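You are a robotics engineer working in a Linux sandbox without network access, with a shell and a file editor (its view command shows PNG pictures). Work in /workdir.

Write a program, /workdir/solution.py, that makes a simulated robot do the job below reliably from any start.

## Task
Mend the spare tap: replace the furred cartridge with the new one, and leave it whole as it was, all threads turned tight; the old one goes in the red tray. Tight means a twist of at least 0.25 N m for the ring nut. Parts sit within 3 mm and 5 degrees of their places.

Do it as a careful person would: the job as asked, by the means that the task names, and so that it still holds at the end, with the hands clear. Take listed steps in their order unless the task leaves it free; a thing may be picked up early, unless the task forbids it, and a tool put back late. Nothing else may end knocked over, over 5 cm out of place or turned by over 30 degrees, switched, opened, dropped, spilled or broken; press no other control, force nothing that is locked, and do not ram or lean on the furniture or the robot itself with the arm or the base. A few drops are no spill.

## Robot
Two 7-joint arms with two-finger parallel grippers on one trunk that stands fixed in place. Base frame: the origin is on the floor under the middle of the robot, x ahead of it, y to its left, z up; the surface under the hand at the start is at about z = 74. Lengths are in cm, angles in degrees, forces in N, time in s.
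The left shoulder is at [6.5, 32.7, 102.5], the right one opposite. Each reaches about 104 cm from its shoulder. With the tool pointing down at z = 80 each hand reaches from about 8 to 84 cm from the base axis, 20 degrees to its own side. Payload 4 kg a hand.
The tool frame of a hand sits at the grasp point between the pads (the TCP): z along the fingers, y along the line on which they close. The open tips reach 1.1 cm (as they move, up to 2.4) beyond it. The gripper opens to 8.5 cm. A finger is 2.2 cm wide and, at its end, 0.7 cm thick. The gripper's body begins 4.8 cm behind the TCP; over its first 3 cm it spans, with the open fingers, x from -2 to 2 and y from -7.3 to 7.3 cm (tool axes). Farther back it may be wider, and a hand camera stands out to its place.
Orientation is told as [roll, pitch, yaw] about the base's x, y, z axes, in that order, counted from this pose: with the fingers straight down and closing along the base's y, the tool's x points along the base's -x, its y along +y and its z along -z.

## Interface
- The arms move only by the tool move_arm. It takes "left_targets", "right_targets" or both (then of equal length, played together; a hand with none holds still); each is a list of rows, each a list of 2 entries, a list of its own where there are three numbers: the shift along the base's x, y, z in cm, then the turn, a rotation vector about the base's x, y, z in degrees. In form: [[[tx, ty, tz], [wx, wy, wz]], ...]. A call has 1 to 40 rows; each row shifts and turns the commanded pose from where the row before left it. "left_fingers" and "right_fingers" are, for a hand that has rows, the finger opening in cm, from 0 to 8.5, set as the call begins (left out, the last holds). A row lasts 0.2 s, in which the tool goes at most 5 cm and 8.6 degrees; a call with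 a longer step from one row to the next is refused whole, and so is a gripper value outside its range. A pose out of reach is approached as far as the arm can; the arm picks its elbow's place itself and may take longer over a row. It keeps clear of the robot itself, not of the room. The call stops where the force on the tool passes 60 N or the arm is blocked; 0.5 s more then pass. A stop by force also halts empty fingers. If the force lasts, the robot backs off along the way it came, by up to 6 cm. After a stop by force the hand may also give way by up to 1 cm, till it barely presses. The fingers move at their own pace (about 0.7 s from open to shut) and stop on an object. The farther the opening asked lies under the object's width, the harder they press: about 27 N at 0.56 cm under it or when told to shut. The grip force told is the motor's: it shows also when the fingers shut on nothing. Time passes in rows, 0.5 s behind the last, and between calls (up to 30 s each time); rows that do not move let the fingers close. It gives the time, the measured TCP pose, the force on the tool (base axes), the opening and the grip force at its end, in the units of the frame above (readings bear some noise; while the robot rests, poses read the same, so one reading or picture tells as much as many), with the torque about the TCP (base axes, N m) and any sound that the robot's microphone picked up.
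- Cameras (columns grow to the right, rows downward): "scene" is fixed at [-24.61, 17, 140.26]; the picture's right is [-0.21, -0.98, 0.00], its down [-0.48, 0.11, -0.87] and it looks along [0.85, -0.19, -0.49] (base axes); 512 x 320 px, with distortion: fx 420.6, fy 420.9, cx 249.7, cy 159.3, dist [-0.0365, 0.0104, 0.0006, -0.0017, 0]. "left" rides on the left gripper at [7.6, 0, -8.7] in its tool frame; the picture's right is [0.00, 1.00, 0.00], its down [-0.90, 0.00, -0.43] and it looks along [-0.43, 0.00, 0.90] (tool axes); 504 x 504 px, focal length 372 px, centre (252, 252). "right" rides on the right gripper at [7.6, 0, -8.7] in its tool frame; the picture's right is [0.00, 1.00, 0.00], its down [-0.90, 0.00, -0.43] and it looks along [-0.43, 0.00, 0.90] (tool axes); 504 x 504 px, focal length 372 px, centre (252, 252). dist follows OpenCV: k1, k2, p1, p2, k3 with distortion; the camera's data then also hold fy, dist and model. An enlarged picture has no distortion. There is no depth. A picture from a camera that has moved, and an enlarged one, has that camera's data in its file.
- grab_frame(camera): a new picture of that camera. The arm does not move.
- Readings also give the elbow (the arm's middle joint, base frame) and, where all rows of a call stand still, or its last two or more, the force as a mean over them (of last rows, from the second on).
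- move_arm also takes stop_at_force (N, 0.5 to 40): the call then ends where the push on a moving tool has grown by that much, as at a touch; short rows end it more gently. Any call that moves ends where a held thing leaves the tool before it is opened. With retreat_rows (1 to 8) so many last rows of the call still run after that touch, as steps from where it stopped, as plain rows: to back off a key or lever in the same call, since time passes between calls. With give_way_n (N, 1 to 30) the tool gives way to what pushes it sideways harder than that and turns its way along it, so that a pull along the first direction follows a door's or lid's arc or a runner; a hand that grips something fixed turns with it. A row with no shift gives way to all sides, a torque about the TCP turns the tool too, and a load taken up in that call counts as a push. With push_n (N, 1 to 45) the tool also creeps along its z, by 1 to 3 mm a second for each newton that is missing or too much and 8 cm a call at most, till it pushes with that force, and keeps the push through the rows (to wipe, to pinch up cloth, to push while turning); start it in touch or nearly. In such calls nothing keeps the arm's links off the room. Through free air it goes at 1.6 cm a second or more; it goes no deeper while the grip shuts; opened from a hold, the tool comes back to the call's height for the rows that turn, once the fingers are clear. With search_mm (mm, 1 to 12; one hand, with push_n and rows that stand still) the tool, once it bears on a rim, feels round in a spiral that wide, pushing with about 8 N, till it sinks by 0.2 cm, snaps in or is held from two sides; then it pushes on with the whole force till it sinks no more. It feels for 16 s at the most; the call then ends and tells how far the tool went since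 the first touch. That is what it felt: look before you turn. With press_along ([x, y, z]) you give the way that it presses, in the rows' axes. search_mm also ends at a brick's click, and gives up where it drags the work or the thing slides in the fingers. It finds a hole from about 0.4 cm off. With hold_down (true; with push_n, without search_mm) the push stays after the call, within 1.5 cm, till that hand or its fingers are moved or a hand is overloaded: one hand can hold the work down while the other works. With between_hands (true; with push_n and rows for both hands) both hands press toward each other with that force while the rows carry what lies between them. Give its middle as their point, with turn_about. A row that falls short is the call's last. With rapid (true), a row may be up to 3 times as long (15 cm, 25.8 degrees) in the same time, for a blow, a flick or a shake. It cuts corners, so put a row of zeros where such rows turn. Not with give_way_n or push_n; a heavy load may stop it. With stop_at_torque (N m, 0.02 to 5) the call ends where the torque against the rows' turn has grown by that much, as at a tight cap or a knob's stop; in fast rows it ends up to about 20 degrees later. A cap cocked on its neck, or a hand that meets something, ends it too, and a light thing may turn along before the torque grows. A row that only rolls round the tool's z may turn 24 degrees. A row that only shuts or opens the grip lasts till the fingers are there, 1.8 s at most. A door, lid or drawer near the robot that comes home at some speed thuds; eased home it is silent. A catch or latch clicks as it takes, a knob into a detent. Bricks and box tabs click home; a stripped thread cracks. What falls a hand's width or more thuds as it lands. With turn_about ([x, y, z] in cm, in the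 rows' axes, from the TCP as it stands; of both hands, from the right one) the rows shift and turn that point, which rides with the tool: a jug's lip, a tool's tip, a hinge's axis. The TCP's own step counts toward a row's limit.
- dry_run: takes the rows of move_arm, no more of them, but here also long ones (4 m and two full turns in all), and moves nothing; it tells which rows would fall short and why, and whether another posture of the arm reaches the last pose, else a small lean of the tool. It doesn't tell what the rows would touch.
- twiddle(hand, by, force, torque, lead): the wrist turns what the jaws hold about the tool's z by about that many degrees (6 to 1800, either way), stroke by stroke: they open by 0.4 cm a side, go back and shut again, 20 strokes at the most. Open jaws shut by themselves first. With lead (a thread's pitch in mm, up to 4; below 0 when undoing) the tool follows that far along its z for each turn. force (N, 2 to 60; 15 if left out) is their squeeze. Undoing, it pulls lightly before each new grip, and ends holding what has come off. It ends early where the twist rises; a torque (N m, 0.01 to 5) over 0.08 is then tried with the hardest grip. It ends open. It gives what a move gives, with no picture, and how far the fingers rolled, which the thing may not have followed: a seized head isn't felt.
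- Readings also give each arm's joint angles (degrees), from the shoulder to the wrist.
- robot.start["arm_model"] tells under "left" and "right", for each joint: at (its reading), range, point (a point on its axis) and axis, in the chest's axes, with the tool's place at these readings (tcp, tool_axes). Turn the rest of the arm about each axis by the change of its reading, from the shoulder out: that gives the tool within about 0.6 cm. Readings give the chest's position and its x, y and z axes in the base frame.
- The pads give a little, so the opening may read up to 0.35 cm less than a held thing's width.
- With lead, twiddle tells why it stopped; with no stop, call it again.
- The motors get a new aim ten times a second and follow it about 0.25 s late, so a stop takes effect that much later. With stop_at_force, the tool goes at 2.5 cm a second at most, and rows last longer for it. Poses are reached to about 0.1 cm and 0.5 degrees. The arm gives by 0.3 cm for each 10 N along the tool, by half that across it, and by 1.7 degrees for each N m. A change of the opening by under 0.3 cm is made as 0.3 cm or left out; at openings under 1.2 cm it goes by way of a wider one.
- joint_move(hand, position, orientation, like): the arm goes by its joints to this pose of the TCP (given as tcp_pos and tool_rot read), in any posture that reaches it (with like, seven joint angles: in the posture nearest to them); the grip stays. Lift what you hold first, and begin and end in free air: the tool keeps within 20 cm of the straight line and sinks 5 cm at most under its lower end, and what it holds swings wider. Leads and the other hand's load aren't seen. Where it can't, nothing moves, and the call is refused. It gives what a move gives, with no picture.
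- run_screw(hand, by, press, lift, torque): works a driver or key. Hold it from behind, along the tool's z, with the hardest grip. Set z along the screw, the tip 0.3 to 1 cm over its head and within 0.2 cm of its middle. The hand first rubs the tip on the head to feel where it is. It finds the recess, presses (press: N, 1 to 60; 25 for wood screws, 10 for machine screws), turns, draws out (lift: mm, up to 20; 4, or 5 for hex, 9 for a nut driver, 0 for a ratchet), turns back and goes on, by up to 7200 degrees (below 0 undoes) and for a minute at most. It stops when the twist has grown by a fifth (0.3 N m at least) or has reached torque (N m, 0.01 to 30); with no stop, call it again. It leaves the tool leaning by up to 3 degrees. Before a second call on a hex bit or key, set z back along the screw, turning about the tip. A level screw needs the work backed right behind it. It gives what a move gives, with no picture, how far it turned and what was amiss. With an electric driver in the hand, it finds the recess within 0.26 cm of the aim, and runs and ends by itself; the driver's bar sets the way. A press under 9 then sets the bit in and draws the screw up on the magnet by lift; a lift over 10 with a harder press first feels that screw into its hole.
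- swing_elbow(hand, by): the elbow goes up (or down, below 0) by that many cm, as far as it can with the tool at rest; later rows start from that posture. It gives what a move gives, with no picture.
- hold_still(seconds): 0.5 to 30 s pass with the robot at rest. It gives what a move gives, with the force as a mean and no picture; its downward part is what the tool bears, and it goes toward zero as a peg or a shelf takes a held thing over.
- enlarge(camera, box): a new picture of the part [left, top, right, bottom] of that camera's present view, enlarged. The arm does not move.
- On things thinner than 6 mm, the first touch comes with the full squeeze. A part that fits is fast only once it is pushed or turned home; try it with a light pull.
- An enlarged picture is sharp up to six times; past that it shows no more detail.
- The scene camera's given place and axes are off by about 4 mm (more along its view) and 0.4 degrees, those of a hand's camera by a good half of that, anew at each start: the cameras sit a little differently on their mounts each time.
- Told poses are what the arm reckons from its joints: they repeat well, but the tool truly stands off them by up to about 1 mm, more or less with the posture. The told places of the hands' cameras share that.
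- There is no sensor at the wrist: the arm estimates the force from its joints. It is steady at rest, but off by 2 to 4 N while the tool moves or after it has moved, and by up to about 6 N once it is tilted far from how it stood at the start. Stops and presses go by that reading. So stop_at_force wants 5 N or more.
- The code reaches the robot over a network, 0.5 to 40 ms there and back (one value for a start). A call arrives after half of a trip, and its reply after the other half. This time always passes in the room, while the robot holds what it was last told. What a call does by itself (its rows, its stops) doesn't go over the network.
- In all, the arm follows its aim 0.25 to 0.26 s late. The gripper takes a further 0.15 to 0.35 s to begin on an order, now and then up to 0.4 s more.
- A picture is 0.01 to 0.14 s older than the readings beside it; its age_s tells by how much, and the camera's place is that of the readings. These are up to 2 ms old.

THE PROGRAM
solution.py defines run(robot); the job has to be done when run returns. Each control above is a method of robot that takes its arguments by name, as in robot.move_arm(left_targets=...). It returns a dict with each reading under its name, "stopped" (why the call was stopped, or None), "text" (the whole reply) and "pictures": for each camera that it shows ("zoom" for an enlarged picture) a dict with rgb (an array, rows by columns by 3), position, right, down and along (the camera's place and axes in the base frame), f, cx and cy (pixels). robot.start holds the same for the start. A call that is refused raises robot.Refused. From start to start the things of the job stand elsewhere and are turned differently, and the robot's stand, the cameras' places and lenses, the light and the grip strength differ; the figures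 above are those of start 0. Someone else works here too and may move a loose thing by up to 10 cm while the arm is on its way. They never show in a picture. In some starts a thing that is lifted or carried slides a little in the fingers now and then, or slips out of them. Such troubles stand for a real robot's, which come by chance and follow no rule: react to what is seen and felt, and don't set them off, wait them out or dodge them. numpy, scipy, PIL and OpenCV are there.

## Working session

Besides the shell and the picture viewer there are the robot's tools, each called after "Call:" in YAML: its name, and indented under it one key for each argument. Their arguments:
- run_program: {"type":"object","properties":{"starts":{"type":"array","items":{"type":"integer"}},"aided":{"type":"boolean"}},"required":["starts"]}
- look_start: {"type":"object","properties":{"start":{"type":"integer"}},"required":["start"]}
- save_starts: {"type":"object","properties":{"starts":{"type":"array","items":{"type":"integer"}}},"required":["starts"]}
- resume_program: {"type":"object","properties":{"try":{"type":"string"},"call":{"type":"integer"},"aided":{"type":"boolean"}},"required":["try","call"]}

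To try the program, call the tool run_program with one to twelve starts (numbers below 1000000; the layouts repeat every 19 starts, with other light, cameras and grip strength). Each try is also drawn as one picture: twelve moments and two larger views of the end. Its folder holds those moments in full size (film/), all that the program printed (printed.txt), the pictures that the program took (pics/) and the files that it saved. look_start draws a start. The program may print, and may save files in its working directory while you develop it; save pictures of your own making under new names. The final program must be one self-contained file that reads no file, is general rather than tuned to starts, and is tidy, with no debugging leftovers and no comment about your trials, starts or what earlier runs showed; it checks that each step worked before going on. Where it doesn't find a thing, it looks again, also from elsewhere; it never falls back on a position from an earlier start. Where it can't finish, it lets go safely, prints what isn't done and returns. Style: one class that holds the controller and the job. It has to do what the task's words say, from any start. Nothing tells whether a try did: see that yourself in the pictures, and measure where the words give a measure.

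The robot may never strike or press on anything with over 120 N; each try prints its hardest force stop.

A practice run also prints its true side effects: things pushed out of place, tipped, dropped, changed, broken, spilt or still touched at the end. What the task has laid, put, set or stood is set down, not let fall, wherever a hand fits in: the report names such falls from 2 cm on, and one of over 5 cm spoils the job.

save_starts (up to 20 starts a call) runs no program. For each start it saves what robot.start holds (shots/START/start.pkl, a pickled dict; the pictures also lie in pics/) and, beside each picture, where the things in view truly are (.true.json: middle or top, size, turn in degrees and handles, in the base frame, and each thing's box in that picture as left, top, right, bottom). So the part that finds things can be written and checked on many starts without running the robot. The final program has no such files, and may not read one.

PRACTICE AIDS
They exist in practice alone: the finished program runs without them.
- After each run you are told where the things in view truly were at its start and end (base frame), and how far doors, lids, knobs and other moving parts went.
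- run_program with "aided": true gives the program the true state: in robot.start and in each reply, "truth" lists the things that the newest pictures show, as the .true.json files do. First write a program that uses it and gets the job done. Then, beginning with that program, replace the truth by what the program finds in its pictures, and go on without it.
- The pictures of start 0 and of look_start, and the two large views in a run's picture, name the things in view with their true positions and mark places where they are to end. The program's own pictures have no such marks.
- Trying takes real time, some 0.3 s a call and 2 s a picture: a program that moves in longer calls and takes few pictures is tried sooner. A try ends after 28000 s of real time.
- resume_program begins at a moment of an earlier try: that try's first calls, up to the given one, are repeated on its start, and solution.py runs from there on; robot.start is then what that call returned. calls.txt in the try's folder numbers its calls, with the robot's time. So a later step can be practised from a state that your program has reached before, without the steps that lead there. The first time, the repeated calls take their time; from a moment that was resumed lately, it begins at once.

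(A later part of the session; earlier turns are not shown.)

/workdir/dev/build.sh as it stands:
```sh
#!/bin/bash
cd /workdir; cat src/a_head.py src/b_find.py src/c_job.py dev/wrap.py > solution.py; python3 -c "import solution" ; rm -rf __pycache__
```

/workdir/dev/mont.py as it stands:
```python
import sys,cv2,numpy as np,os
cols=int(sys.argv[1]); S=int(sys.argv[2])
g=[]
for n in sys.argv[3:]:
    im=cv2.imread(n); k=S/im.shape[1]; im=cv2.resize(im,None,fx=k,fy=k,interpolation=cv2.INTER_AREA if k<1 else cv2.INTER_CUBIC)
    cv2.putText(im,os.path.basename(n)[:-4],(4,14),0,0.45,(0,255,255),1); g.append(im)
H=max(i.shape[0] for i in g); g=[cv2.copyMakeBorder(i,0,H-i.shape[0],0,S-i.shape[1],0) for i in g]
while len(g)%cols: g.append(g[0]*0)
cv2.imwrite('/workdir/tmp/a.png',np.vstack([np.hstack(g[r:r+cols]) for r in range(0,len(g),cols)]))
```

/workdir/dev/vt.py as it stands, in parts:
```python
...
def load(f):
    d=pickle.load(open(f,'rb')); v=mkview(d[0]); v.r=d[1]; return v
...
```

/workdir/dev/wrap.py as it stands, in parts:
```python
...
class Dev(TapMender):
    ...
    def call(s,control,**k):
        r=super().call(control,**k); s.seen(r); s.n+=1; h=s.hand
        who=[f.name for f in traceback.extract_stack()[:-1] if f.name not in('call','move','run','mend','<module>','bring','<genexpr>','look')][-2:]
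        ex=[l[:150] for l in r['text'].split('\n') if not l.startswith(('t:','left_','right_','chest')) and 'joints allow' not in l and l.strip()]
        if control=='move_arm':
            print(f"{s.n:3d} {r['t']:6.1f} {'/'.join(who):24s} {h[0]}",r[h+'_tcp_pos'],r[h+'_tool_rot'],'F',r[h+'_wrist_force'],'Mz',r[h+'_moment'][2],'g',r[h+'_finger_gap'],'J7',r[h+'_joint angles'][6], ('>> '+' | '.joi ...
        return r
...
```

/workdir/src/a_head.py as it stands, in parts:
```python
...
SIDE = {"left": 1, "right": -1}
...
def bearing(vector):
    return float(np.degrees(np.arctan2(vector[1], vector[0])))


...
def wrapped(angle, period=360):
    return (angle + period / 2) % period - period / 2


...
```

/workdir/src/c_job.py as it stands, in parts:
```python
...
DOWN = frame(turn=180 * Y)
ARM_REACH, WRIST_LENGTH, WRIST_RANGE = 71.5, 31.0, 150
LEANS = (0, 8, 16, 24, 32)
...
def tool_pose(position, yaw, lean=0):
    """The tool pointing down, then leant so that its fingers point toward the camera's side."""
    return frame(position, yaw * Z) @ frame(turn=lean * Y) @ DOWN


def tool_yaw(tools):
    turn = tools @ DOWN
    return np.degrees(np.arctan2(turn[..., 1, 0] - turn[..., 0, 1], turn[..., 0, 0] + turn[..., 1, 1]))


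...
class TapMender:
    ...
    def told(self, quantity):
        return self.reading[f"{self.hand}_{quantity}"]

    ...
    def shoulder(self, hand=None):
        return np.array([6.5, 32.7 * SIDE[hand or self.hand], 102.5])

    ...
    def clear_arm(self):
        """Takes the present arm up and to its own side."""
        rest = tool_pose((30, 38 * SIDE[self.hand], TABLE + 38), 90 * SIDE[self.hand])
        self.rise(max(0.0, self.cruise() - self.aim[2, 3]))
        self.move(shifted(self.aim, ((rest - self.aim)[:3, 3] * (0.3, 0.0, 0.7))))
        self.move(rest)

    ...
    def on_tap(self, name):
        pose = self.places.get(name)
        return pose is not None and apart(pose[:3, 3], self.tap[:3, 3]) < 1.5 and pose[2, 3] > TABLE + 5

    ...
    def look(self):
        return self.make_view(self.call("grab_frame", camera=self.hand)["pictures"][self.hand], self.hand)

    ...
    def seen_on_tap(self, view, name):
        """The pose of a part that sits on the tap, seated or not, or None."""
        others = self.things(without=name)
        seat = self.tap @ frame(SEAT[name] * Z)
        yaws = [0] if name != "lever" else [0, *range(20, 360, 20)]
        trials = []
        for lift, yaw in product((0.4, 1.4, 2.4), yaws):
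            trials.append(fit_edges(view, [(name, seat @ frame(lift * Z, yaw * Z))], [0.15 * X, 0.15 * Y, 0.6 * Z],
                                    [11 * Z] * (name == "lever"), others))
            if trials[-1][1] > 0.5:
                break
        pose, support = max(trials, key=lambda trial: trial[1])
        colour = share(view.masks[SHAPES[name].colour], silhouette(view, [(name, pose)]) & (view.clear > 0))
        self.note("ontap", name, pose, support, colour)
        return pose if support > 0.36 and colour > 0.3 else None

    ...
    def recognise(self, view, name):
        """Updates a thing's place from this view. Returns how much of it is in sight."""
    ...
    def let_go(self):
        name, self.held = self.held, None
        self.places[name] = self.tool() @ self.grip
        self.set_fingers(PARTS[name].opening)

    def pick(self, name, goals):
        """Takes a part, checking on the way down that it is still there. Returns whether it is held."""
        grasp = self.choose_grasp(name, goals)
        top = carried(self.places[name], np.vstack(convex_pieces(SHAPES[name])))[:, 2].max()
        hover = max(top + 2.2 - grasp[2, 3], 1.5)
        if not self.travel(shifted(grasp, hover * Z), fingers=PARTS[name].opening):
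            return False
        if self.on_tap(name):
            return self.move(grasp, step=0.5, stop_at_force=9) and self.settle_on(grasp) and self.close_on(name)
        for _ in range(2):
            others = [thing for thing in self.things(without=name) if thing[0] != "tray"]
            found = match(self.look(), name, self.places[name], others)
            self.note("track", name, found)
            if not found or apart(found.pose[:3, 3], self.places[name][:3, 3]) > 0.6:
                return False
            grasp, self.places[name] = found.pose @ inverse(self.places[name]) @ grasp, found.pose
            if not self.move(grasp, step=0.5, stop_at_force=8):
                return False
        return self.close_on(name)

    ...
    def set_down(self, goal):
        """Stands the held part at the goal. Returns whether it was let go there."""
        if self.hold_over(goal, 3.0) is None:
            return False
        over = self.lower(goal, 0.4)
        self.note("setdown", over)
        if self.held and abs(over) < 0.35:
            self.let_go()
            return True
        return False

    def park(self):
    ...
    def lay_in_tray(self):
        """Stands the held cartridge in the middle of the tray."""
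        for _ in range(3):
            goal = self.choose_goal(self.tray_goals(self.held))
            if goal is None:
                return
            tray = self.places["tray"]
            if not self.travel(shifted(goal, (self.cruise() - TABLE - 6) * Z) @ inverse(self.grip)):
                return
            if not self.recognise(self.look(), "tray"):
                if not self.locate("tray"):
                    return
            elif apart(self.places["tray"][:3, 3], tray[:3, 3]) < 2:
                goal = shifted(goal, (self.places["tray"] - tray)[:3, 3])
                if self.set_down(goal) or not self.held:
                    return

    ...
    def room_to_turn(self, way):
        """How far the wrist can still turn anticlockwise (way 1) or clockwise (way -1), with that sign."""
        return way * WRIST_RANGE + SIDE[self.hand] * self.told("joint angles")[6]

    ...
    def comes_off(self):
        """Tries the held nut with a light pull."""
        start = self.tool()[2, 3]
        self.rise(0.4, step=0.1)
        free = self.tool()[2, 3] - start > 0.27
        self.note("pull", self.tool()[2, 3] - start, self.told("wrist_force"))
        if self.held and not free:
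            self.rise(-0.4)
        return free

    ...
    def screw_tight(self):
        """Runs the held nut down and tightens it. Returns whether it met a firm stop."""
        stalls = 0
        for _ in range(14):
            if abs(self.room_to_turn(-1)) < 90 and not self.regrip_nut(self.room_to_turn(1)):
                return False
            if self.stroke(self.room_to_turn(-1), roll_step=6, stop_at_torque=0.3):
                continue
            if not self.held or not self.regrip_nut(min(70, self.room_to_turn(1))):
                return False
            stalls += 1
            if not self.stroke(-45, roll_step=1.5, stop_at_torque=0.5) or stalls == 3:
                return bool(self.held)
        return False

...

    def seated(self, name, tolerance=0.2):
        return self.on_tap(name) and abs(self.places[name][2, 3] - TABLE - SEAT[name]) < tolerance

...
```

```bash
cd /workdir; grep -E '#|>>|v[0-9][0-9] ' runs/020_start5/log.txt | cut -c1-260
```

```text
    v01 survey
    v02 survey
    v03 sight_tap
  # tap [43.9   0.08] yaws [-135.1] mount [ 0.    0.06 -0.12] [-0.02 -0.   -0.  ] res [[0.0, 0.0, -0.01]] true [43.9, 0.1, 83.3]
    v04 sight_tap
  # tap [4.386e+01 2.000e-02] yaws [-135.1, -133.9] mount [-0.02  0.01 -0.21] [ 0.   -0.01  0.  ] res [[-0.01, -0.01, 0.04], [-0.02, 0.02, -0.07]] true [43.9, 0.1, 83.3]
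    v05 sight_tap
  # tap [4.386e+01 3.000e-02] yaws [-135.1, -133.9, -135.5] mount [-0.03  0.02 -0.26] [-0.   -0.01 -0.  ] res [[-0.03, -0.02, 0.09], [-0.01, 0.01, -0.02], [-0.01, -0.03, -0.1]] true [43.9, 0.1, 83.3]
    v06 locate
  # ontap lever at [ 4.369e+01 -8.000e-02  8.493e+01] yaw -134.9 tilt 0 err [-0.17 -0.16 -0.42] eyaw 0.1 [0.69 0.84] 
 18   32.3 _run_code/rise           l [43.75, -0.12, 88.63] [0.0, -0.1, -135.0] F [0.4, 2.1, -2.5] Mz -0.01 g 4.19 J7 -75.4 >> heard: pop
    v07 measure_grip
  # grip lever at [50.18 10.5  77.47] yaw 179.4 tilt 0 err [-0.13  0.03  0.01] eyaw -0.6 [0.69] in tool [0.1  0.01 2.06]
 27   43.6 lower/rise               l [49.75, 10.46, 76.24] [-0.1, 0.0, -178.9] F [-0.2, 1.3, 0.5] Mz 0.15 g 4.19 J7 -21.0 >> stopped in row 8 (left hand): the force on the tool changed by as much as was asked; the commanded pose now lies on the row's line, as
  # setdown 0.18
    v08 locate
  # find lever at [49.99 10.42 74.18] yaw -178.6 tilt 0 err [-0.01 -0.07  0.22] eyaw 0.4 c 0.74 s 0.60 v 1.00
    v09 locate
  # ontap ring nut at [ 4.383e+01 -4.000e-02  8.167e+01] yaw -134.9 tilt 0 err [-0.07 -0.14  0.02] [0.73 0.65] 
  # pull 0.01 [1.4, -0.8, -8.0]
  # stroke -186.4 True -139.0 nut 83.3 -45.0
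  # stroke 253.0 True 185.6 nut 83.4 -151.0
  # pull 0.02 [3.3, 1.7, -6.2]
  # stroke -232.8 True -166.9 nut 83.4 -150.0
  # stroke 234.0 True 174.2 nut 83.5 82.0
  # pull 0.02 [0.7, 4.3, -9.2]
  # stroke -240.2 True -181.7 nut 83.5 82.0
  # stroke 241.4 True 185.6 nut 83.6 -36.0
  # pull 0.0 [0.2, 3.6, -7.5]
  # stroke -244.3 True -183.7 nut 83.6 -36.0
  # stroke 238.4 True 169.3 nut 83.7 -157.0
  # pull 0.0 [1.2, 3.1, -12.5]
  # stroke -230.9 True -164.0 nut 83.7 -157.0
  # stroke 232.6 True 175.1 nut 83.8 76.0
  # pull 0.26 [-2.4, 3.2, -4.7]
  # stroke -242.5 True -187.0 nut 83.8 76.0
  # stroke 245.2 True 187.7 nut 83.9 -38.0
  # pull 0.32 [-3.2, 1.5, -3.8]
    v10 measure_grip
  # grip ring nut at [ 3.197e+01 -2.000e-02  7.739e+01] yaw 120.0 tilt 0 err [-0.03 -0.02  0.14] [0.71] in tool [-0.06  0.09  2.67]
103  172.9 lower/rise               l [31.97, 0.05, 76.79] [0.4, 0.2, 123.0] F [0.6, -0.8, -0.7] Mz 0.01 g 5.08 J7 2.9 >> stopped in row 8 (left hand): the force on the tool changed by as much as was asked; the commanded pose now lies on the row's line, as far
  # setdown 0.12
    v11 locate
  # find ring nut at [3.187e+01 1.000e-02 7.412e+01] yaw 120.0 tilt 0 err [-0.03 -0.09  0.17] c 0.60 s 0.76 v 1.00
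    v12 locate
  # ontap old cartridge at [ 4.388e+01 -4.000e-02  8.053e+01] yaw -134.9 tilt 0 err [-0.02 -0.14  0.13] [0.57 0.73] 
    v13 in_tray
  # find tray at [62.58  5.44 74.  ] yaw 44.8 tilt 0 err [0.28 1.14 0.  ] c 0.86 s 0.65 v 0.38
    v14 lay_in_tray
  # find tray at [63.42  4.26 74.  ] yaw 44.0 tilt 0 err [ 1.12 -0.04  0.  ] c 0.67 s 0.42 v 0.99
    v15 measure_grip
  # grip old cartridge at [63.28  4.26 77.17] yaw -135.2 tilt 0 err [-0.13  0.07 -0.13] [0.5] in tool [-0.2   0.11  5.25]
  # setdown -0.17
    v16 locate
  # find old cartridge at [63.57  4.19 74.23] yaw -135.3 tilt 0 err [-0.02 -0.02 -0.17] c 0.70 s 0.62 v 1.00
    v17 in_tray
  # find tray at [62.32  4.21 74.  ] yaw 134.6 tilt 0 err [ 0.02 -0.09  0.  ] c 0.69 s 0.65 v 0.83
    v18 locate
  # find new cartridge at [53.36 -8.04 74.  ] yaw 0.0 tilt 0 err [-0.04 -0.04  0.  ] c 0.87 s 0.71 v 1.00
    v19 pick
  # track new cartridge at [53.35 -8.02 74.  ] yaw 0.0 tilt 0 err [-0.05 -0.02  0.  ] c 0.93 s 0.64 v 1.00
    v20 pick
  # track new cartridge at [53.3  -7.97 74.  ] yaw 0.0 tilt 0 err [-0.1   0.03  0.  ] c 0.93 s 0.61 v 1.00
    v21 measure_grip
  # grip new cartridge at [ 4.378e+01 -3.000e-02  8.338e+01] yaw 0.0 tilt 0 err [-0.12  0.07 -0.02] [0.62] in tool [-0.09  0.08  5.03]
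148  230.5 lower/rise               l [43.95, 0.04, 85.39] [-0.1, 0.1, 119.8] F [-0.3, 1.0, -0.1] Mz 0.07 g 3.46 J7 16.8 >> stopped in row 35 (left hand): the force on the tool changed by as much as was asked; the commanded pose now lies on the row's line, as 
  # insert new cartridge -0.04
    v22 locate
  # ontap new cartridge at [ 4.395e+01 -5.000e-02  8.063e+01] yaw -134.9 tilt 0 err [ 0.05 -0.15  0.23] [0.7 0.7] 
    v23 measure_grip
  # grip new cartridge at [43.71  0.14 83.26] yaw -134.4 tilt 0 err [-0.08  0.05 -0.04] [0.63] in tool [-0.21  0.09  5.34]
165  256.8 lower/rise               l [44.04, -0.07, 85.74] [0.1, 0.1, 120.4] F [0.3, 0.5, 0.7] Mz 0.05 g 3.46 J7 16.0 >> stopped in row 35 (left hand): the force on the tool changed by as much as was asked; the commanded pose now lies on the row's line, as fa
  # insert new cartridge -0.0
    v24 locate
  # ontap new cartridge at [ 4.393e+01 -8.000e-02  8.057e+01] yaw -134.9 tilt 0 err [-0.07 -0.08  0.17] [0.69 0.69] 
    v25 locate
  # find ring nut at [3.193e+01 3.000e-02 7.412e+01] yaw 120.0 tilt 0 err [ 0.03 -0.07  0.17] c 0.60 s 0.76 v 1.00
    v26 pick
  # track ring nut at [3.187e+01 3.000e-02 7.412e+01] yaw 120.0 tilt 0 err [-0.03 -0.07  0.17] c 0.74 s 0.70 v 1.00
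    v27 pick
  # track ring nut at [3.184e+01 7.000e-02 7.412e+01] yaw 120.0 tilt 0 err [-0.06 -0.03  0.17] c 0.73 s 0.73 v 1.00
    v28 measure_grip
  # grip ring nut at [4.385e+01 4.000e-02 8.767e+01] yaw 120.0 tilt 0 err [-0.06 -0.06  0.12] [0.7] in tool [0.06 0.07 2.68]
185  285.0 lower/rise               l [43.88, 0.1, 84.94] [-0.4, 0.3, 119.9] F [1.5, 0.2, -0.4] Mz 0.13 g 5.05 J7 15.5 >> stopped in row 37 (left hand): the force on the tool changed by as much as was asked; the commanded pose now lies on the row's line, as fa
  # insert ring nut 0.11
  # stroke -134.5 True -111.2 nut 83.7 63.0
  # stroke 276.7 True 204.8 nut 83.7 63.0
  # stroke -227.4 True -194.5 nut 83.6 -164.0
  # stroke 267.1 True 229.4 nut 83.6 -164.0
201  332.7 screw_tight/stroke       l [43.87, 0.0, 84.63] [0.2, 0.1, 39.5] F [-0.6, 2.9, -0.3] Mz 0.18 g 5.05 J7 121.3 >> stopped in row 4 (left hand): the torque grew by the amount asked; the commanded pose is now the measured one
  # stroke -262.2 False -233.5 nut 83.5 -65.0
  # stroke 70 True 48.4 nut 83.5 -65.0
  # stroke -45 True -39.6 nut 83.5 -108.0
  # stroke 262.5 True 246.3 nut 83.5 -108.0
  # stroke -283.5 True -265.7 nut 83.4 -34.0
  # stroke 282.2 True 264.4 nut 83.4 -34.0
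223  387.8 screw_tight/stroke       l [43.81, 0.07, 84.56] [0.1, 0.0, -179.3] F [-1.4, 3.3, -1.5] Mz -0.22 g 5.08 J7 8.2 >> stopped in row 26 (left hand): the torque grew by the amount asked; the commanded pose is now the measured one
  # stroke -281.6 False -139.8 nut 83.3 -175.0
  # stroke 70 True 67.0 nut 83.3 -175.0
230  397.0 screw_tight/stroke       l [43.89, -0.04, 84.56] [0.2, 0.0, -113.1] F [1.1, 1.4, -2.1] Mz 0.15 g 5.08 J7 -54.8 >> stopped in row 4 (left hand): the torque grew by the amount asked; the commanded pose is now the measured one
  # stroke -45 False -3.9 nut 83.3 -178.0
    v29 locate
  # ontap ring nut at [4.388e+01 1.000e-02 8.176e+01] yaw -134.9 tilt 0 err [-0.02 -0.09  0.11] [0.8  0.59] 
    v30 locate
  # find lever at [49.99 10.46 74.18] yaw -179.7 tilt 0 err [-0.01  0.04  0.22] eyaw -0.7 c 0.81 s 0.61 v 1.00
    v31 pick
  # track lever at [50.04 10.43 74.18] yaw -179.5 tilt 0 err [0.03 0.   0.22] eyaw -0.5 c 0.69 s 0.68 v 1.00
    v32 pick
  # track lever at [50.04 10.43 74.18] yaw -178.6 tilt 0 err [ 0.03 -0.05  0.22] eyaw 0.4 c 0.53 s 0.66 v 0.93
    v33 measure_grip
  # grip lever at [4.385e+01 1.000e-02 8.789e+01] yaw -136.2 tilt 0 err [-0.08 -0.01  0.05] eyaw -1.2 [0.74] in tool [-0.13 -0.03  2.69]
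  # insert lever -0.06
253  428.1 fit_lever/rise           l [43.97, 0.11, 88.11] [0.2, 0.1, -133.2] F [-3.9, 2.3, 18.9] Mz 0.12 g 4.19 J7 -36.6 >> heard: snap
    v34 locate
  # ontap lever at [ 4.385e+01 -1.000e-02  8.531e+01] yaw -134.3 tilt 0 err [-0.1  -0.02 -0.04] eyaw -0.3 [0.69 0.83] 
```

View /workdir/runs/020_start5/film.png

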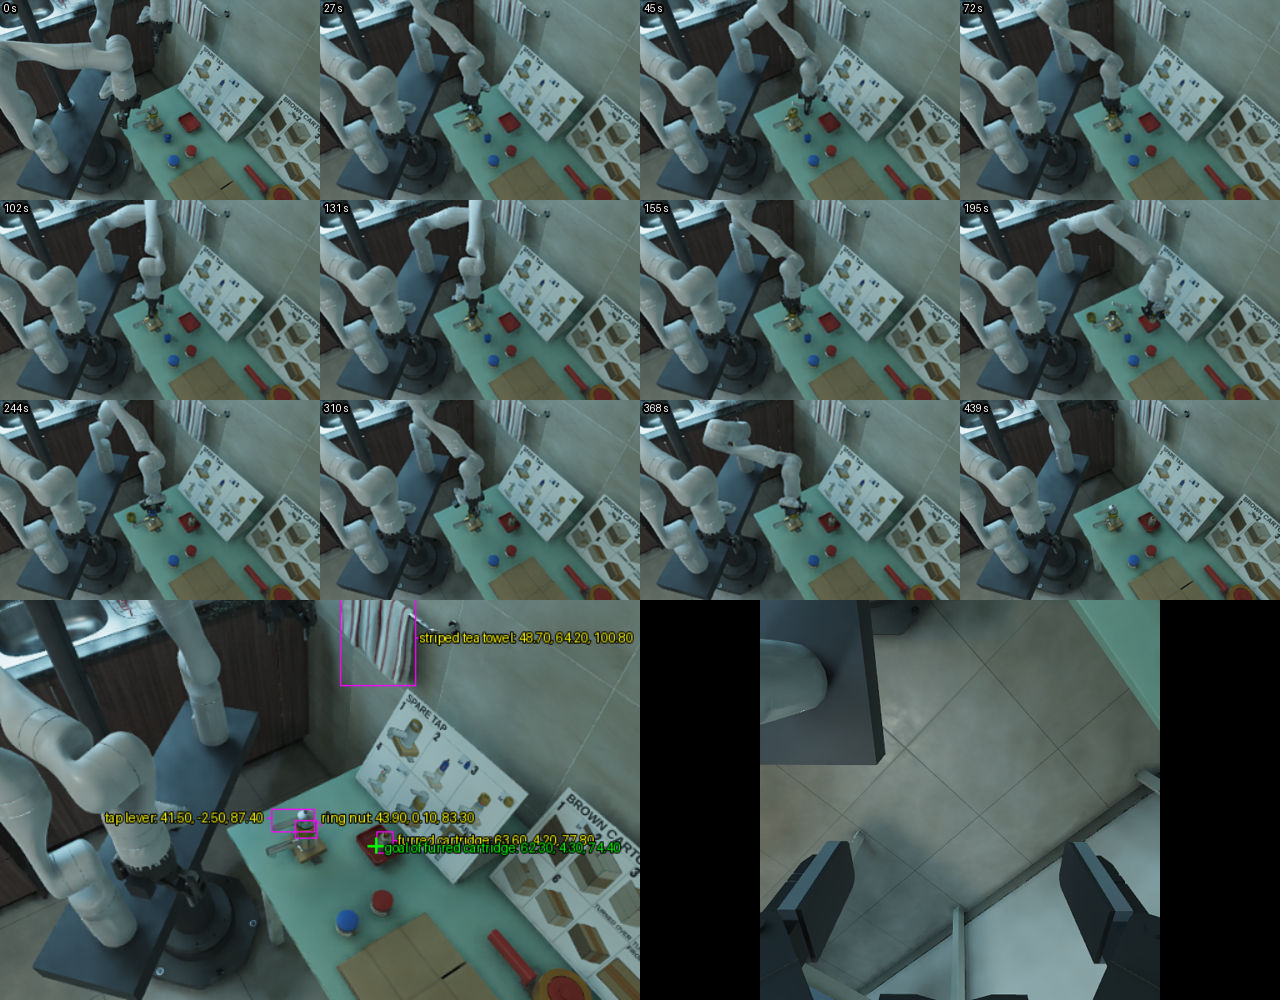

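```bash
cd /workdir; python3 - <<'E'
import pickle,glob,numpy as np
for i in [0,4,9,10,14,5,7]:
    s=pickle.load(open(f'shots/{i}/start.pkl','rb')); print(i,s['left_elbow'],s['left_joint angles'],s['right_elbow'],s['right_joint angles'])
print([(j['range']) for j in s['arm_model']['left']['joints']] if 'joints' in s['arm_model']['left'] else s['arm_model']['left'].keys())
for f in sorted(glob.glob('runs/020_start5/v*.pkl'))[2::2]:
    d=pickle.load(open(f,'rb'))['r']; print(f[-7:-4],d['left_tcp_pos'],d['left_tool_rot'][2],d['left_elbow'],d['left_joint angles'])
print(d['right_elbow'],d['right_joint angles'])
E
python3 dev/mont.py 2 760 shots/9/pics/000_scene.png shots/10/pics/000_scene.png shots/14/pics/000_scene.png runs/015_start9/film/$(ls runs/015_start9/film | tail -3 | head -1)
```

```text
0 [17.72, 49.71, 139.31] [122.1, -29.8, 73.1, 93.2, 28.6, 95.4, 131.6] [13.29, -27.9, 143.62] [38.5, 12.3, -1.5, 73.9, 0.3, 93.8, 140.0]
4 [13.51, 35.01, 143.81] [-10.3, 11.1, -37.4, 82.8, 6.8, 88.4, 153.4] [16.59, -34.29, 143.21] [-3.4, 15.2, -36.6, 78.8, 9.0, 89.0, 147.6]
9 [18.5, 33.18, 142.69] [1.9, 17.7, -35.2, 73.6, 10.1, 91.7, 144.4] [15.8, -34.18, 143.39] [-3.2, 14.1, -35.2, 75.1, 8.1, 93.3, 149.3]
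10 [11.0, 32.31, 144.32] [14.7, 7.2, -23.3, 80.2, 2.8, 93.1, 142.4] [14.98, -36.11, 143.49] [-14.5, 13.6, -46.9, 73.3, 10.0, 97.2, 149.6]
14 [19.38, 38.71, 142.01] [-19.7, 20.9, -61.5, 83.2, 18.3, 86.5, 138.6] [15.2, -37.2, 143.3] [-20.1, 14.5, -53.4, 80.2, 11.6, 90.9, 147.8]
5 [17.7, 33.4, 142.9] [1.2, 16.5, -34.3, 72.5, 9.2, 93.7, 146.2] [12.51, -35.69, 143.99] [-16.9, 10.2, -42.2, 87.4, 6.9, 85.0, 154.7]
7 [17.61, 33.7, 142.89] [-0.3, 16.5, -34.7, 80.8, 9.3, 85.6, 146.1] [14.0, -37.79, 143.5] [-25.6, 13.5, -56.7, 83.2, 11.2, 89.3, 149.5]
dict_keys(['at', 'range', 'point', 'axis', 'slides', 'tcp', 'tool_axes'])
v03 [43.78, 0.13, 95.01] 28.8 [27.21, 24.08, 137.7] [24.4, 33.5, -27.7, 82.7, 16.4, 67.7, 96.8]
v05 [43.98, 0.14, 95.03] -111.0 [18.81, 14.69, 138.1] [56.6, 31.7, 26.0, 84.0, -14.6, 67.5, -97.4]
v07 [50.08, 10.51, 79.53] -179.7 [30.28, 18.49, 133.6] [32.0, 42.2, 7.9, 95.5, -7.7, 42.9, -20.7]
v09 [43.82, 0.02, 91.94] -178.8 [22.09, 17.01, 137.91] [46.2, 32.5, 8.2, 86.4, -4.8, 61.5, -38.1]
v11 [31.9, 0.02, 92.0] 123.0 [17.21, 21.2, 141.31] [48.3, 22.8, -4.7, 103.0, 2.3, 53.8, 3.0]
v13 [43.88, 0.08, 91.96] 123.1 [24.01, 19.38, 138.01] [38.5, 32.4, -3.6, 86.5, 2.2, 60.8, 14.3]
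v15 [63.44, 4.15, 82.42] 119.8 [37.89, 18.4, 125.71] [25.5, 56.6, -2.7, 56.5, 2.6, 66.4, 32.2]
v17 [63.42, 4.26, 91.88] 119.8 [36.3, 19.2, 128.21] [25.4, 52.3, -3.2, 47.6, 2.7, 80.1, 32.4]
v19 [53.38, -8.1, 83.03] 119.8 [32.51, 11.4, 127.1] [40.1, 54.3, -1.9, 60.4, 1.8, 65.3, 18.2]
v21 [43.88, -0.07, 88.41] 119.8 [25.2, 18.31, 136.9] [38.7, 35.1, -3.7, 88.9, 2.7, 55.8, 16.9]
v23 [43.9, 0.03, 88.6] 120.9 [25.3, 18.61, 137.01] [38.0, 35.0, -4.4, 88.9, 2.9, 56.1, 15.9]
v25 [31.88, 0.06, 92.01] 120.4 [17.7, 21.51, 141.22] [46.5, 23.0, -7.1, 102.8, 3.4, 54.1, 4.7]
v27 [31.9, 0.07, 76.86] 119.9 [24.0, 13.59, 135.21] [48.3, 39.1, -5.0, 111.7, 6.8, 29.2, 1.9]
v29 [43.9, 0.04, 92.01] -127.8 [12.81, -4.3, 120.79] [81.5, 63.4, 94.6, 87.8, -63.5, 95.0, -43.6]
v31 [49.9, 10.49, 80.45] -179.6 [22.13, -2.11, 119.32] [67.0, 65.6, 78.5, 97.2, -66.7, 76.3, 24.6]
v33 [43.95, 0.08, 90.58] -134.5 [12.81, -4.49, 120.31] [81.5, 64.1, 93.2, 88.9, -64.1, 93.3, -36.6]
[0.1, -28.49, 143.89] [-41.8, -9.8, -23.2, 100.7, -4.1, 88.4, 109.1]
```

View /workdir/tmp/a.png

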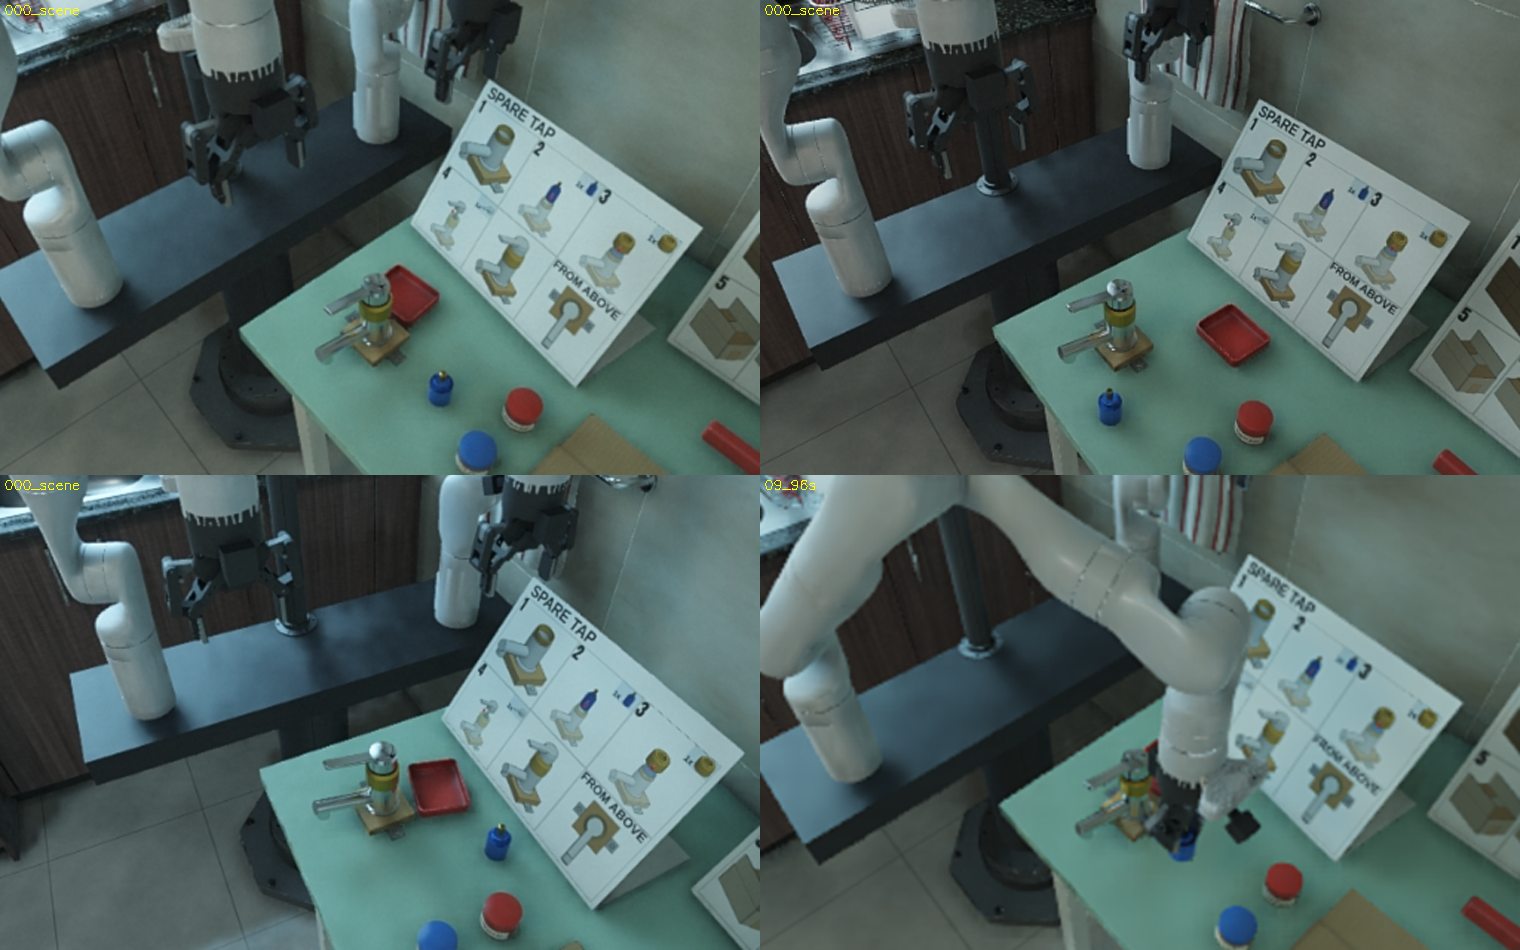

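```bash
cd /workdir; python3 - <<'E'
s=open('src/c_job.py').read()
def rep(a,b):
    global s
    assert s.count(a)==1,(a,s.count(a)); s=s.replace(a,b)
rep("71.5, 31.0, 150","71.5, 31.0, 105")
rep('''        return way * WRIST_RANGE + SIDE[self.hand] * self.told("joint angles")[6]''','''        return way * WRIST_RANGE - wrapped(tool_yaw(self.aim) - bearing(self.tap[:3, 3] - self.shoulder()) - 180)''')
rep("tool_pose((30, 38 * SIDE[self.hand]","tool_pose((28, 32 * SIDE[self.hand]")
rep("start > 0.27","start > 0.15")
rep('''        self.recognise(self.look(), "tray")
        middle''','''        if self.on_tap(name):
            return False
        self.recognise(self.look(), "tray")
        middle''')
rep('''        if self.held and abs(over) < 0.35:
            self.let_go()
''','''        if self.held and abs(over) < 0.35:
            name = self.held
            self.let_go()
            self.places[name] = goal
''')
rep("[0.15 * X, 0.15 * Y, 0.6 * Z]","[0.04 * X, 0.04 * Y, 0.6 * Z]")
rep("tolerance=0.2","tolerance=0.3")
rep("stop_at_torque=0.5","stop_at_torque=0.7")
rep("stop_at_torque=0.3","stop_at_torque=0.35")
open('src/c_job.py','w').write(s)
s=open('dev/wrap.py').read()
s=s.replace("""'J7',r[h+'_joint angles'][6],""","""'J57',r[h+'_joint angles'][4],r[h+'_joint angles'][6],'E',[round(x) for x in r[h+'_elbow']],""").replace("TN={","np.set_printoptions(suppress=True)\nTN={")
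open('dev/wrap.py','w').write(s)
E
dev/build.sh
```

```text
(no output)
```

Call:
run_program:
  starts: [1,9,11,3]
  aided: true

```text
start 1: the program ran to its end; ended at 494 s after 306 calls; force stops 0; side effects: none; picture: runs/021_start1/film.png
truly, at the start (base frame, cm): new cartridge middle [63.8, -9.2, 77.4], turned -176.0 degrees; ring nut middle [58.1, 0.1, 83.3], turned -45.0 degrees; tap lever middle [55.6, -2.4, 87.4], turned -45.0 degrees; red tray top [76.4, 4.3, 74.4], turned -45.0 degrees; blue caramel jar middle [72.9, -19.7, 76.2], turned -45.0 degrees
truly, at the end (base frame, cm): ring nut middle [58.1, 0.1, 83.3], turned -4.0 degrees; tap lever middle [55.6, -2.4, 87.4], turned -44.0 degrees; furred cartridge middle [76.4, 4.3, 77.8], turned -14.0 degrees; red tray top [76.4, 4.3, 74.4], turned -45.0 degrees
truly, parts that move: brown carton left wall turns from 90 (shut) to 0 (open) degrees: 2 at the start, 2 to 2 on the way, 2 at the end; brown carton left bottom flap turns from 90 (shut) to 0 (open) degrees: 0 at the start, 0 to 0 on the way, 0 at the end; brown carton left top flap turns from 90 (shut) to 0 (open) degrees: 0 at the start, 0 to 0 on the way, 0 at the end; brown carton front bottom flap turns from 90 (shut) to 0 (open) degrees: 0 at the start, 0 to 0 on the way, 0 at the end; brown carton front top flap turns from 90 (shut) to 0 (open) degrees: 0 at the start, 0 to 0 on the way, 0 at the end
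done [] left calls 306 looks 38 t 494.1 cpu 16 slips 0

start 9: the program ran to its end; ended at 418 s after 256 calls; force stops 0; side effects: none; picture: runs/021_start9/film.png
truly, at the start (base frame, cm): new cartridge middle [60.3, -3.7, 77.4], turned 85.0 degrees; ring nut middle [46.0, -3.9, 83.3], turned 0.0 degrees; tap lever middle [46.0, -7.4, 87.4], turned 0.0 degrees; red tray top [43.3, 4.8, 74.4], turned -176.0 degrees; mixer tap leaflet middle [53.7, 24.8, 87.3], turned -8.0 degrees; red tray middle [43.3, 4.8, 75.1], turned -176.0 degrees
truly, at the end (base frame, cm): new cartridge middle [46.0, -3.9, 83.8], turned 86.0 degrees; ring nut middle [46.0, -3.9, 83.3], turned 44.0 degrees; tap lever middle [46.1, -7.4, 87.4], turned 1.0 degrees; furred cartridge middle [43.4, 4.8, 77.8], turned -28.0 degrees; red tray top [43.3, 4.8, 74.4], turned -176.0 degrees; striped tea towel middle [4.0, 44.8, 100.8], its own corners [[20.8, 45.8, 88.7], [-10.7, 45.5, 87.4], [-12.0, 44.2, 89.9], [18.9, 43.7, 88.7]], 6% lying open; mixer tap leaflet middle [53.7, 24.8, 87.3], turned -8.0 degrees
truly, parts that move: brown carton left wall turns from 90 (shut) to 0 (open) degrees: 2 at the start, 2 to 2 on the way, 2 at the end; brown carton left bottom flap turns from 90 (shut) to 0 (open) degrees: 0 at the start, 0 to 0 on the way, 0 at the end; brown carton left top flap turns from 90 (shut) to 0 (open) degrees: 0 at the start, 0 to 0 on the way, 0 at the end; brown carton front bottom flap turns from 90 (shut) to 0 (open) degrees: 0 at the start, 0 to 0 on the way, 0 at the end; brown carton front top flap turns from 90 (shut) to 0 (open) degrees: 0 at the start, 0 to 0 on the way, 0 at the end; brown carton back wall turns from 90 (shut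) to 0 (open) degrees: 178 at the start, 178 to 178 on the way, 178 at the end
done [] right calls 256 looks 32 t 418.0 cpu 15 slips 0

start 11: the program ran to its end; ended at 403 s after 243 calls; force stops 0; side effects: none; picture: runs/021_start11/film.png
truly, at the start (base frame, cm): new cartridge middle [41.6, -17.2, 77.4], turned -113.0 degrees; ring nut middle [43.9, -7.0, 83.3], turned -45.0 degrees; tap lever middle [41.4, -9.5, 87.4], turned -45.0 degrees; red tray top [55.7, -7.5, 74.4], turned 81.0 degrees; blue caramel jar middle [58.8, -26.8, 76.2], turned -45.0 degrees; brown carton left bottom flap middle [66.3, -39.0, 74.8], turned to 0.0 degrees (shut 90.0, open 0.0); brown carton front bottom flap middle [68.2, -41.4, 74.2], turned to 0.0 degrees (shut 90.0, open 0.0); red jam jar middle [65.8, -19.7, 76.2], turned -45.0 degrees; brown carton left wall middle [72.5, -32.8, 74.8], turned to 2.0 degrees (shut 90.0, open 0.0); brown carton middle [74.7, -34.9, 74.2], turned -45.0 degrees
truly, at the end (base frame, cm): new cartridge middle [43.9, -7.0, 83.8], turned -112.0 degrees; ring nut middle [43.9, -7.0, 83.3], turned 118.0 degrees; tap lever middle [41.5, -9.5, 87.4], turned -44.0 degrees; furred cartridge middle [55.6, -7.4, 77.8], turned -53.0 degrees; red tray top [55.7, -7.5, 74.4], turned 81.0 degrees; striped tea towel middle [48.7, 57.1, 100.8], its own corners [[61.2, 45.9, 88.7], [38.8, 68.1, 87.4], [36.9, 68.0, 89.9], [58.5, 45.8, 88.7]], 6% lying open
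truly, parts that move: brown carton left bottom flap turns from 90 (shut) to 0 (open) degrees: 0 at the start, 0 to 0 on the way, 0 at the end; brown carton front bottom flap turns from 90 (shut) to 0 (open) degrees: 0 at the start, 0 to 0 on the way, 0 at the end; brown carton left wall turns from 90 (shut) to 0 (open) degrees: 2 at the start, 2 to 2 on the way, 2 at the end; brown carton left top flap turns from 90 (shut) to 0 (open) degrees: 0 at the start, 0 to 0 on the way, 0 at the end; brown carton front top flap turns from 90 (shut) to 0 (open) degrees: 0 at the start, 0 to 0 on the way, 0 at the end
done [] right calls 243 looks 31 t 403.1 cpu 14 slips 0

start 3: the program ran to its end; ended at 206 s after 135 calls; force stops 0; side effects: none; picture: runs/021_start3/film.png
truly, at the start (base frame, cm): new cartridge middle [46.2, 8.7, 77.4], turned -157.0 degrees; ring nut middle [51.0, 0.1, 83.3], turned -45.0 degrees; tap lever middle [48.5, -2.4, 87.4], turned -45.0 degrees; red tray top [69.4, 4.3, 74.4], turned -45.0 degrees
truly, at the end (base frame, cm): new cartridge middle [46.2, 8.7, 77.4], turned -157.0 degrees; ring nut middle [50.0, 0.4, 85.5], turned 134.0 degrees; tap lever middle [54.0, 12.2, 76.0], turned -120.0 degrees; furred cartridge middle [51.1, 0.0, 83.8], turned -45.0 degrees; red tray top [69.4, 4.3, 74.4], turned -45.0 degrees; mixer tap leaflet middle [81.8, 18.2, 87.3], turned -45.0 degrees; red tray middle [69.4, 4.3, 75.1], turned -45.0 degrees
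truly, parts that move: brown carton left wall turns from 90 (shut) to 0 (open) degrees: 2 at the start, 2 to 2 on the way, 2 at the end; brown carton left bottom flap turns from 90 (shut) to 0 (open) degrees: 0 at the start, 0 to 0 on the way, 0 at the end; brown carton left top flap turns from 90 (shut) to 0 (open) degrees: 0 at the start, 0 to 0 on the way, 0 at the end; brown carton front bottom flap turns from 90 (shut) to 0 (open) degrees: 0 at the start, 0 to 0 on the way, 0 at the end; brown carton front top flap turns from 90 (shut) to 0 (open) degrees: 0 at the start, 0 to 0 on the way, 0 at the end
FAIL RuntimeError('the ring nut was not found') ['ring nut off', 'old cartridge in the red tray', 'new cartridge in', 'ring nut on and tight', 'lever on'] left calls 135 looks 28 t 206.3 cpu 12 slips 1
```

```bash
cd /workdir; grep -n -B7 -A6 slipped runs/021_start3/log.txt | cut -c1-230; grep '# ' runs/021_start3/log.txt | tail -22 | cut -c1-170|head -8; python3 dev/mont.py 3 504 runs/021_start3/v1[0-2].png; for s in 1 9 11; do grep -E '# (tap|stroke -|insert|setd)|snap' runs/021_start$s/log.txt | grep -v -E 'stroke -2[01][0-9].. True' | cut -c1-200 | tail -n +3; done
```

```text
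118- 91  149.3 unscrew/stroke           l [50.93, 0.18, 85.14] [0.6, -0.5, -110.6] F [3.8, -2.8, -1.2] Mz 0.16 g 5.07 J57 -17.7 -92.0 E [26, 12, 132] 
119-  # stroke 210.26 True 161.7 nut 84.0 134.0
120- 92  150.9 comes_off/rise           l [50.92, 0.19, 85.4] [0.6, -0.2, -110.5] F [3.7, -0.9, -2.6] Mz 0.08 g 5.07 J57 -17.4 -92.5 E [26, 12, 133] 
121-  # pull 0.26 [3.7, -0.9, -2.6]
122- 93  154.0 _run_code/rise           l [50.64, 0.31, 86.6] [0.2, -0.1, -111.1] F [-0.8, -0.4, -1.4] Mz 0.02 g 5.07 J57 -16.7 -92.5 E [26, 12, 133] 
123- 94  155.1 travel/rise              l [50.73, 0.28, 92.38] [0.2, -0.1, -111.1] F [-1.0, -0.7, -0.9] Mz 0.02 g 5.01 J57 -15.1 -93.9 E [24, 13, 135] 
124- 95  155.5 hold_over/travel         l [50.69, 0.14, 92.37] [0.2, -0.1, -113.0] F [-1.6, 0.7, 0.9] Mz 0.03 g 4.05 J57 -14.9 -92.3 E [24, 13, 135] >> stopped in row 1 (left hand): the held thing left the tool; the commanded pose
125:The ring nut slipped out of the fingers; looking for it.
126- 96  157.4 note_loss/set_fingers    l [50.7, 0.15, 92.36] [0.2, -0.1, -113.1] F [-0.8, 0.4, 1.2] Mz 0.05 g 7.05 J57 -14.8 -92.3 E [24, 13, 135] 
127- 97  158.4 locate/travel            l [50.75, 0.22, 91.97] [0.1, -0.1, -127.9] F [-0.3, -0.4, 1.9] Mz 0.09 g 8.52 J57 -12.4 -79.2 E [25, 14, 135] 
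128-    v10 locate
129-  # ontap ring nut at [50.86 -0.01 81.81] yaw -135.1 tilt 0 err [ 0.86 -0.41 -2.04] ttilt 33 [0.2  0.78] 
130-  # find ring nut at [44.97 -3.7  74.  ] yaw 0.0 tilt 0 err [-5.03 -4.1  -9.85] ttilt 33 c 0.35 s 0.35 v 0.57
131- 99  159.8 locate/travel            l [45.01, -3.67, 92.05] [0.1, 0.0, -142.9] F [0.5, 0.9, 1.7] Mz -0.06 g 8.52 J57 -9.3 -73.0 E [22, 14, 136] 
  # find ring nut at [44.97 -3.7  74.  ] yaw 0.0 tilt 0 err [-5.03 -4.1  -9.85] ttilt 33 c 0.35 s 0.35 v 0.57
  # find ring nut None
  # ontap ring nut at [50.86  0.09 81.5 ] yaw -135.1 tilt 0 err [ 0.86 -0.31 -2.35] ttilt 33 [0.27 0.59] 
  # find ring nut None
  # ontap ring nut at [50.92 -0.01 82.9 ] yaw -135.1 tilt 0 err [ 0.92 -0.41 -0.95] ttilt 33 [0.19 0.76] 
  # find ring nut at [44.6  -3.61 74.  ] yaw 0.0 tilt 0 err [-5.4  -4.01 -9.85] ttilt 33 c 0.36 s 0.33 v 0.63
  # find ring nut None
  # find ring nut None
  # tap [58.01  0.12] yaws [-135.3, -133.6, -135.3] mount [-0.08 -0.08 -0.95] [ 0.03 -0.02  0.01] res [[-0.02, -0.02, 0.11], [-0.03, 0.0, -0.06], [-0.01, -0.05, -0.16]] true [58.1, 0.1, 83.3]
  # setdown -0.01
  # stroke -137.42 True -92.9 nut 83.3 -45.0
  # setdown 0.23
  # setdown 0.11
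  # insert new cartridge 0.03
  # insert ring nut 0.17
  # stroke -92.91 True -81.0 nut 83.7 -75.0
  # stroke -210.07 True -190.6 nut 83.7 75.0
  # stroke -210.27 True -191.3 nut 83.6 -135.0
  # stroke -210.57 True -194.9 nut 83.5 13.0
  # stroke -210.48 True -194.3 nut 83.4 164.0
  # stroke -210.47 False -152.1 nut 83.3 4.0
  # stroke -45 False -18.2 nut 83.3 -4.0
  # insert lever -0.02
  # insert lever -0.03
  # insert lever -0.05
  # insert lever -0.04
299  482.9 fit_lever/rise           l [58.03, 0.04, 87.98] [0.6, 0.5, -135.3] F [-0.4, -1.8, 17.8] Mz 0.03 g 4.2 J57 -58.2 -45.7 E [26, 1, 121] >> heard: snap
  # tap [45.89 -3.88] yaws [-90.1, -88.3, -90.0] mount [-0.07  0.26 -0.28] [-0.09 -0.01  0.  ] res [[0.02, -0.01, -0.06], [-0.04, -0.03, -0.15], [0.01, -0.07, 0.18]] true [46.0, -3.9, 83.3]
  # setdown -0.12
  # stroke -24.27 True -20.1 nut 83.3 0.0
  # setdown 0.18
  # setdown 0.04
  # insert new cartridge 0.03
  # insert ring nut 0.22
  # stroke -210.18 True -175.6 nut 83.7 -147.0
  # stroke -210.39 True -181.7 nut 83.6 3.0
  # stroke -210.28 True -186.4 nut 83.5 152.0
  # stroke -209.98 True -186.8 nut 83.4 -57.0
  # stroke -209.98 True -187.5 nut 83.4 94.0
  # stroke -209.98 False -42.0 nut 83.3 48.0
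  # stroke -45 False -18.6 nut 83.3 44.0
  # insert lever 1.26
  # insert lever -0.05
249  408.6 fit_lever/rise           r [46.02, -3.95, 87.85] [0.5, 0.1, -87.1] F [-5.1, -0.8, 18.3] Mz 0.14 g 4.19 J57 65.3 7.0 E [44, -35, 121] >> heard: snap
  # tap [43.8  -7.05] yaws [-135.6, -134.8, -134.5] mount [ 0.04  0.06 -0.37] [-0.04  0.05 -0.  ] res [[-0.03, 0.04, 0.17], [-0.09, -0.04, -0.22], [0.0, -0.02, 0.02]] true [43.9, -7.0, 83.3]
  # setdown 0.14
  # stroke -70.89 True -35.4 nut 83.3 -45.0
  # setdown 0.33
  # setdown 0.14
  # insert new cartridge 0.07
  # insert ring nut 0.25
  # stroke -190.18 True -155.3 nut 83.7 -56.0
  # stroke -210.23 True -173.7 nut 83.6 97.0
  # stroke -209.83 True -183.1 nut 83.5 -113.0
  # stroke -210.03 True -184.7 nut 83.4 36.0
  # stroke -209.83 True -185.3 nut 83.4 -172.0
  # stroke -210.23 False -61.3 nut 83.3 125.0
  # stroke -45 False -10.3 nut 83.3 118.0
  # insert lever 0.13
236  393.0 fit_lever/rise           r [43.76, -7.12, 88.0] [0.0, 0.4, -134.0] F [1.8, -1.5, 20.2] Mz 0.1 g 4.21 J57 57.1 -37.1 E [40, -38, 126] >> heard: snap
```

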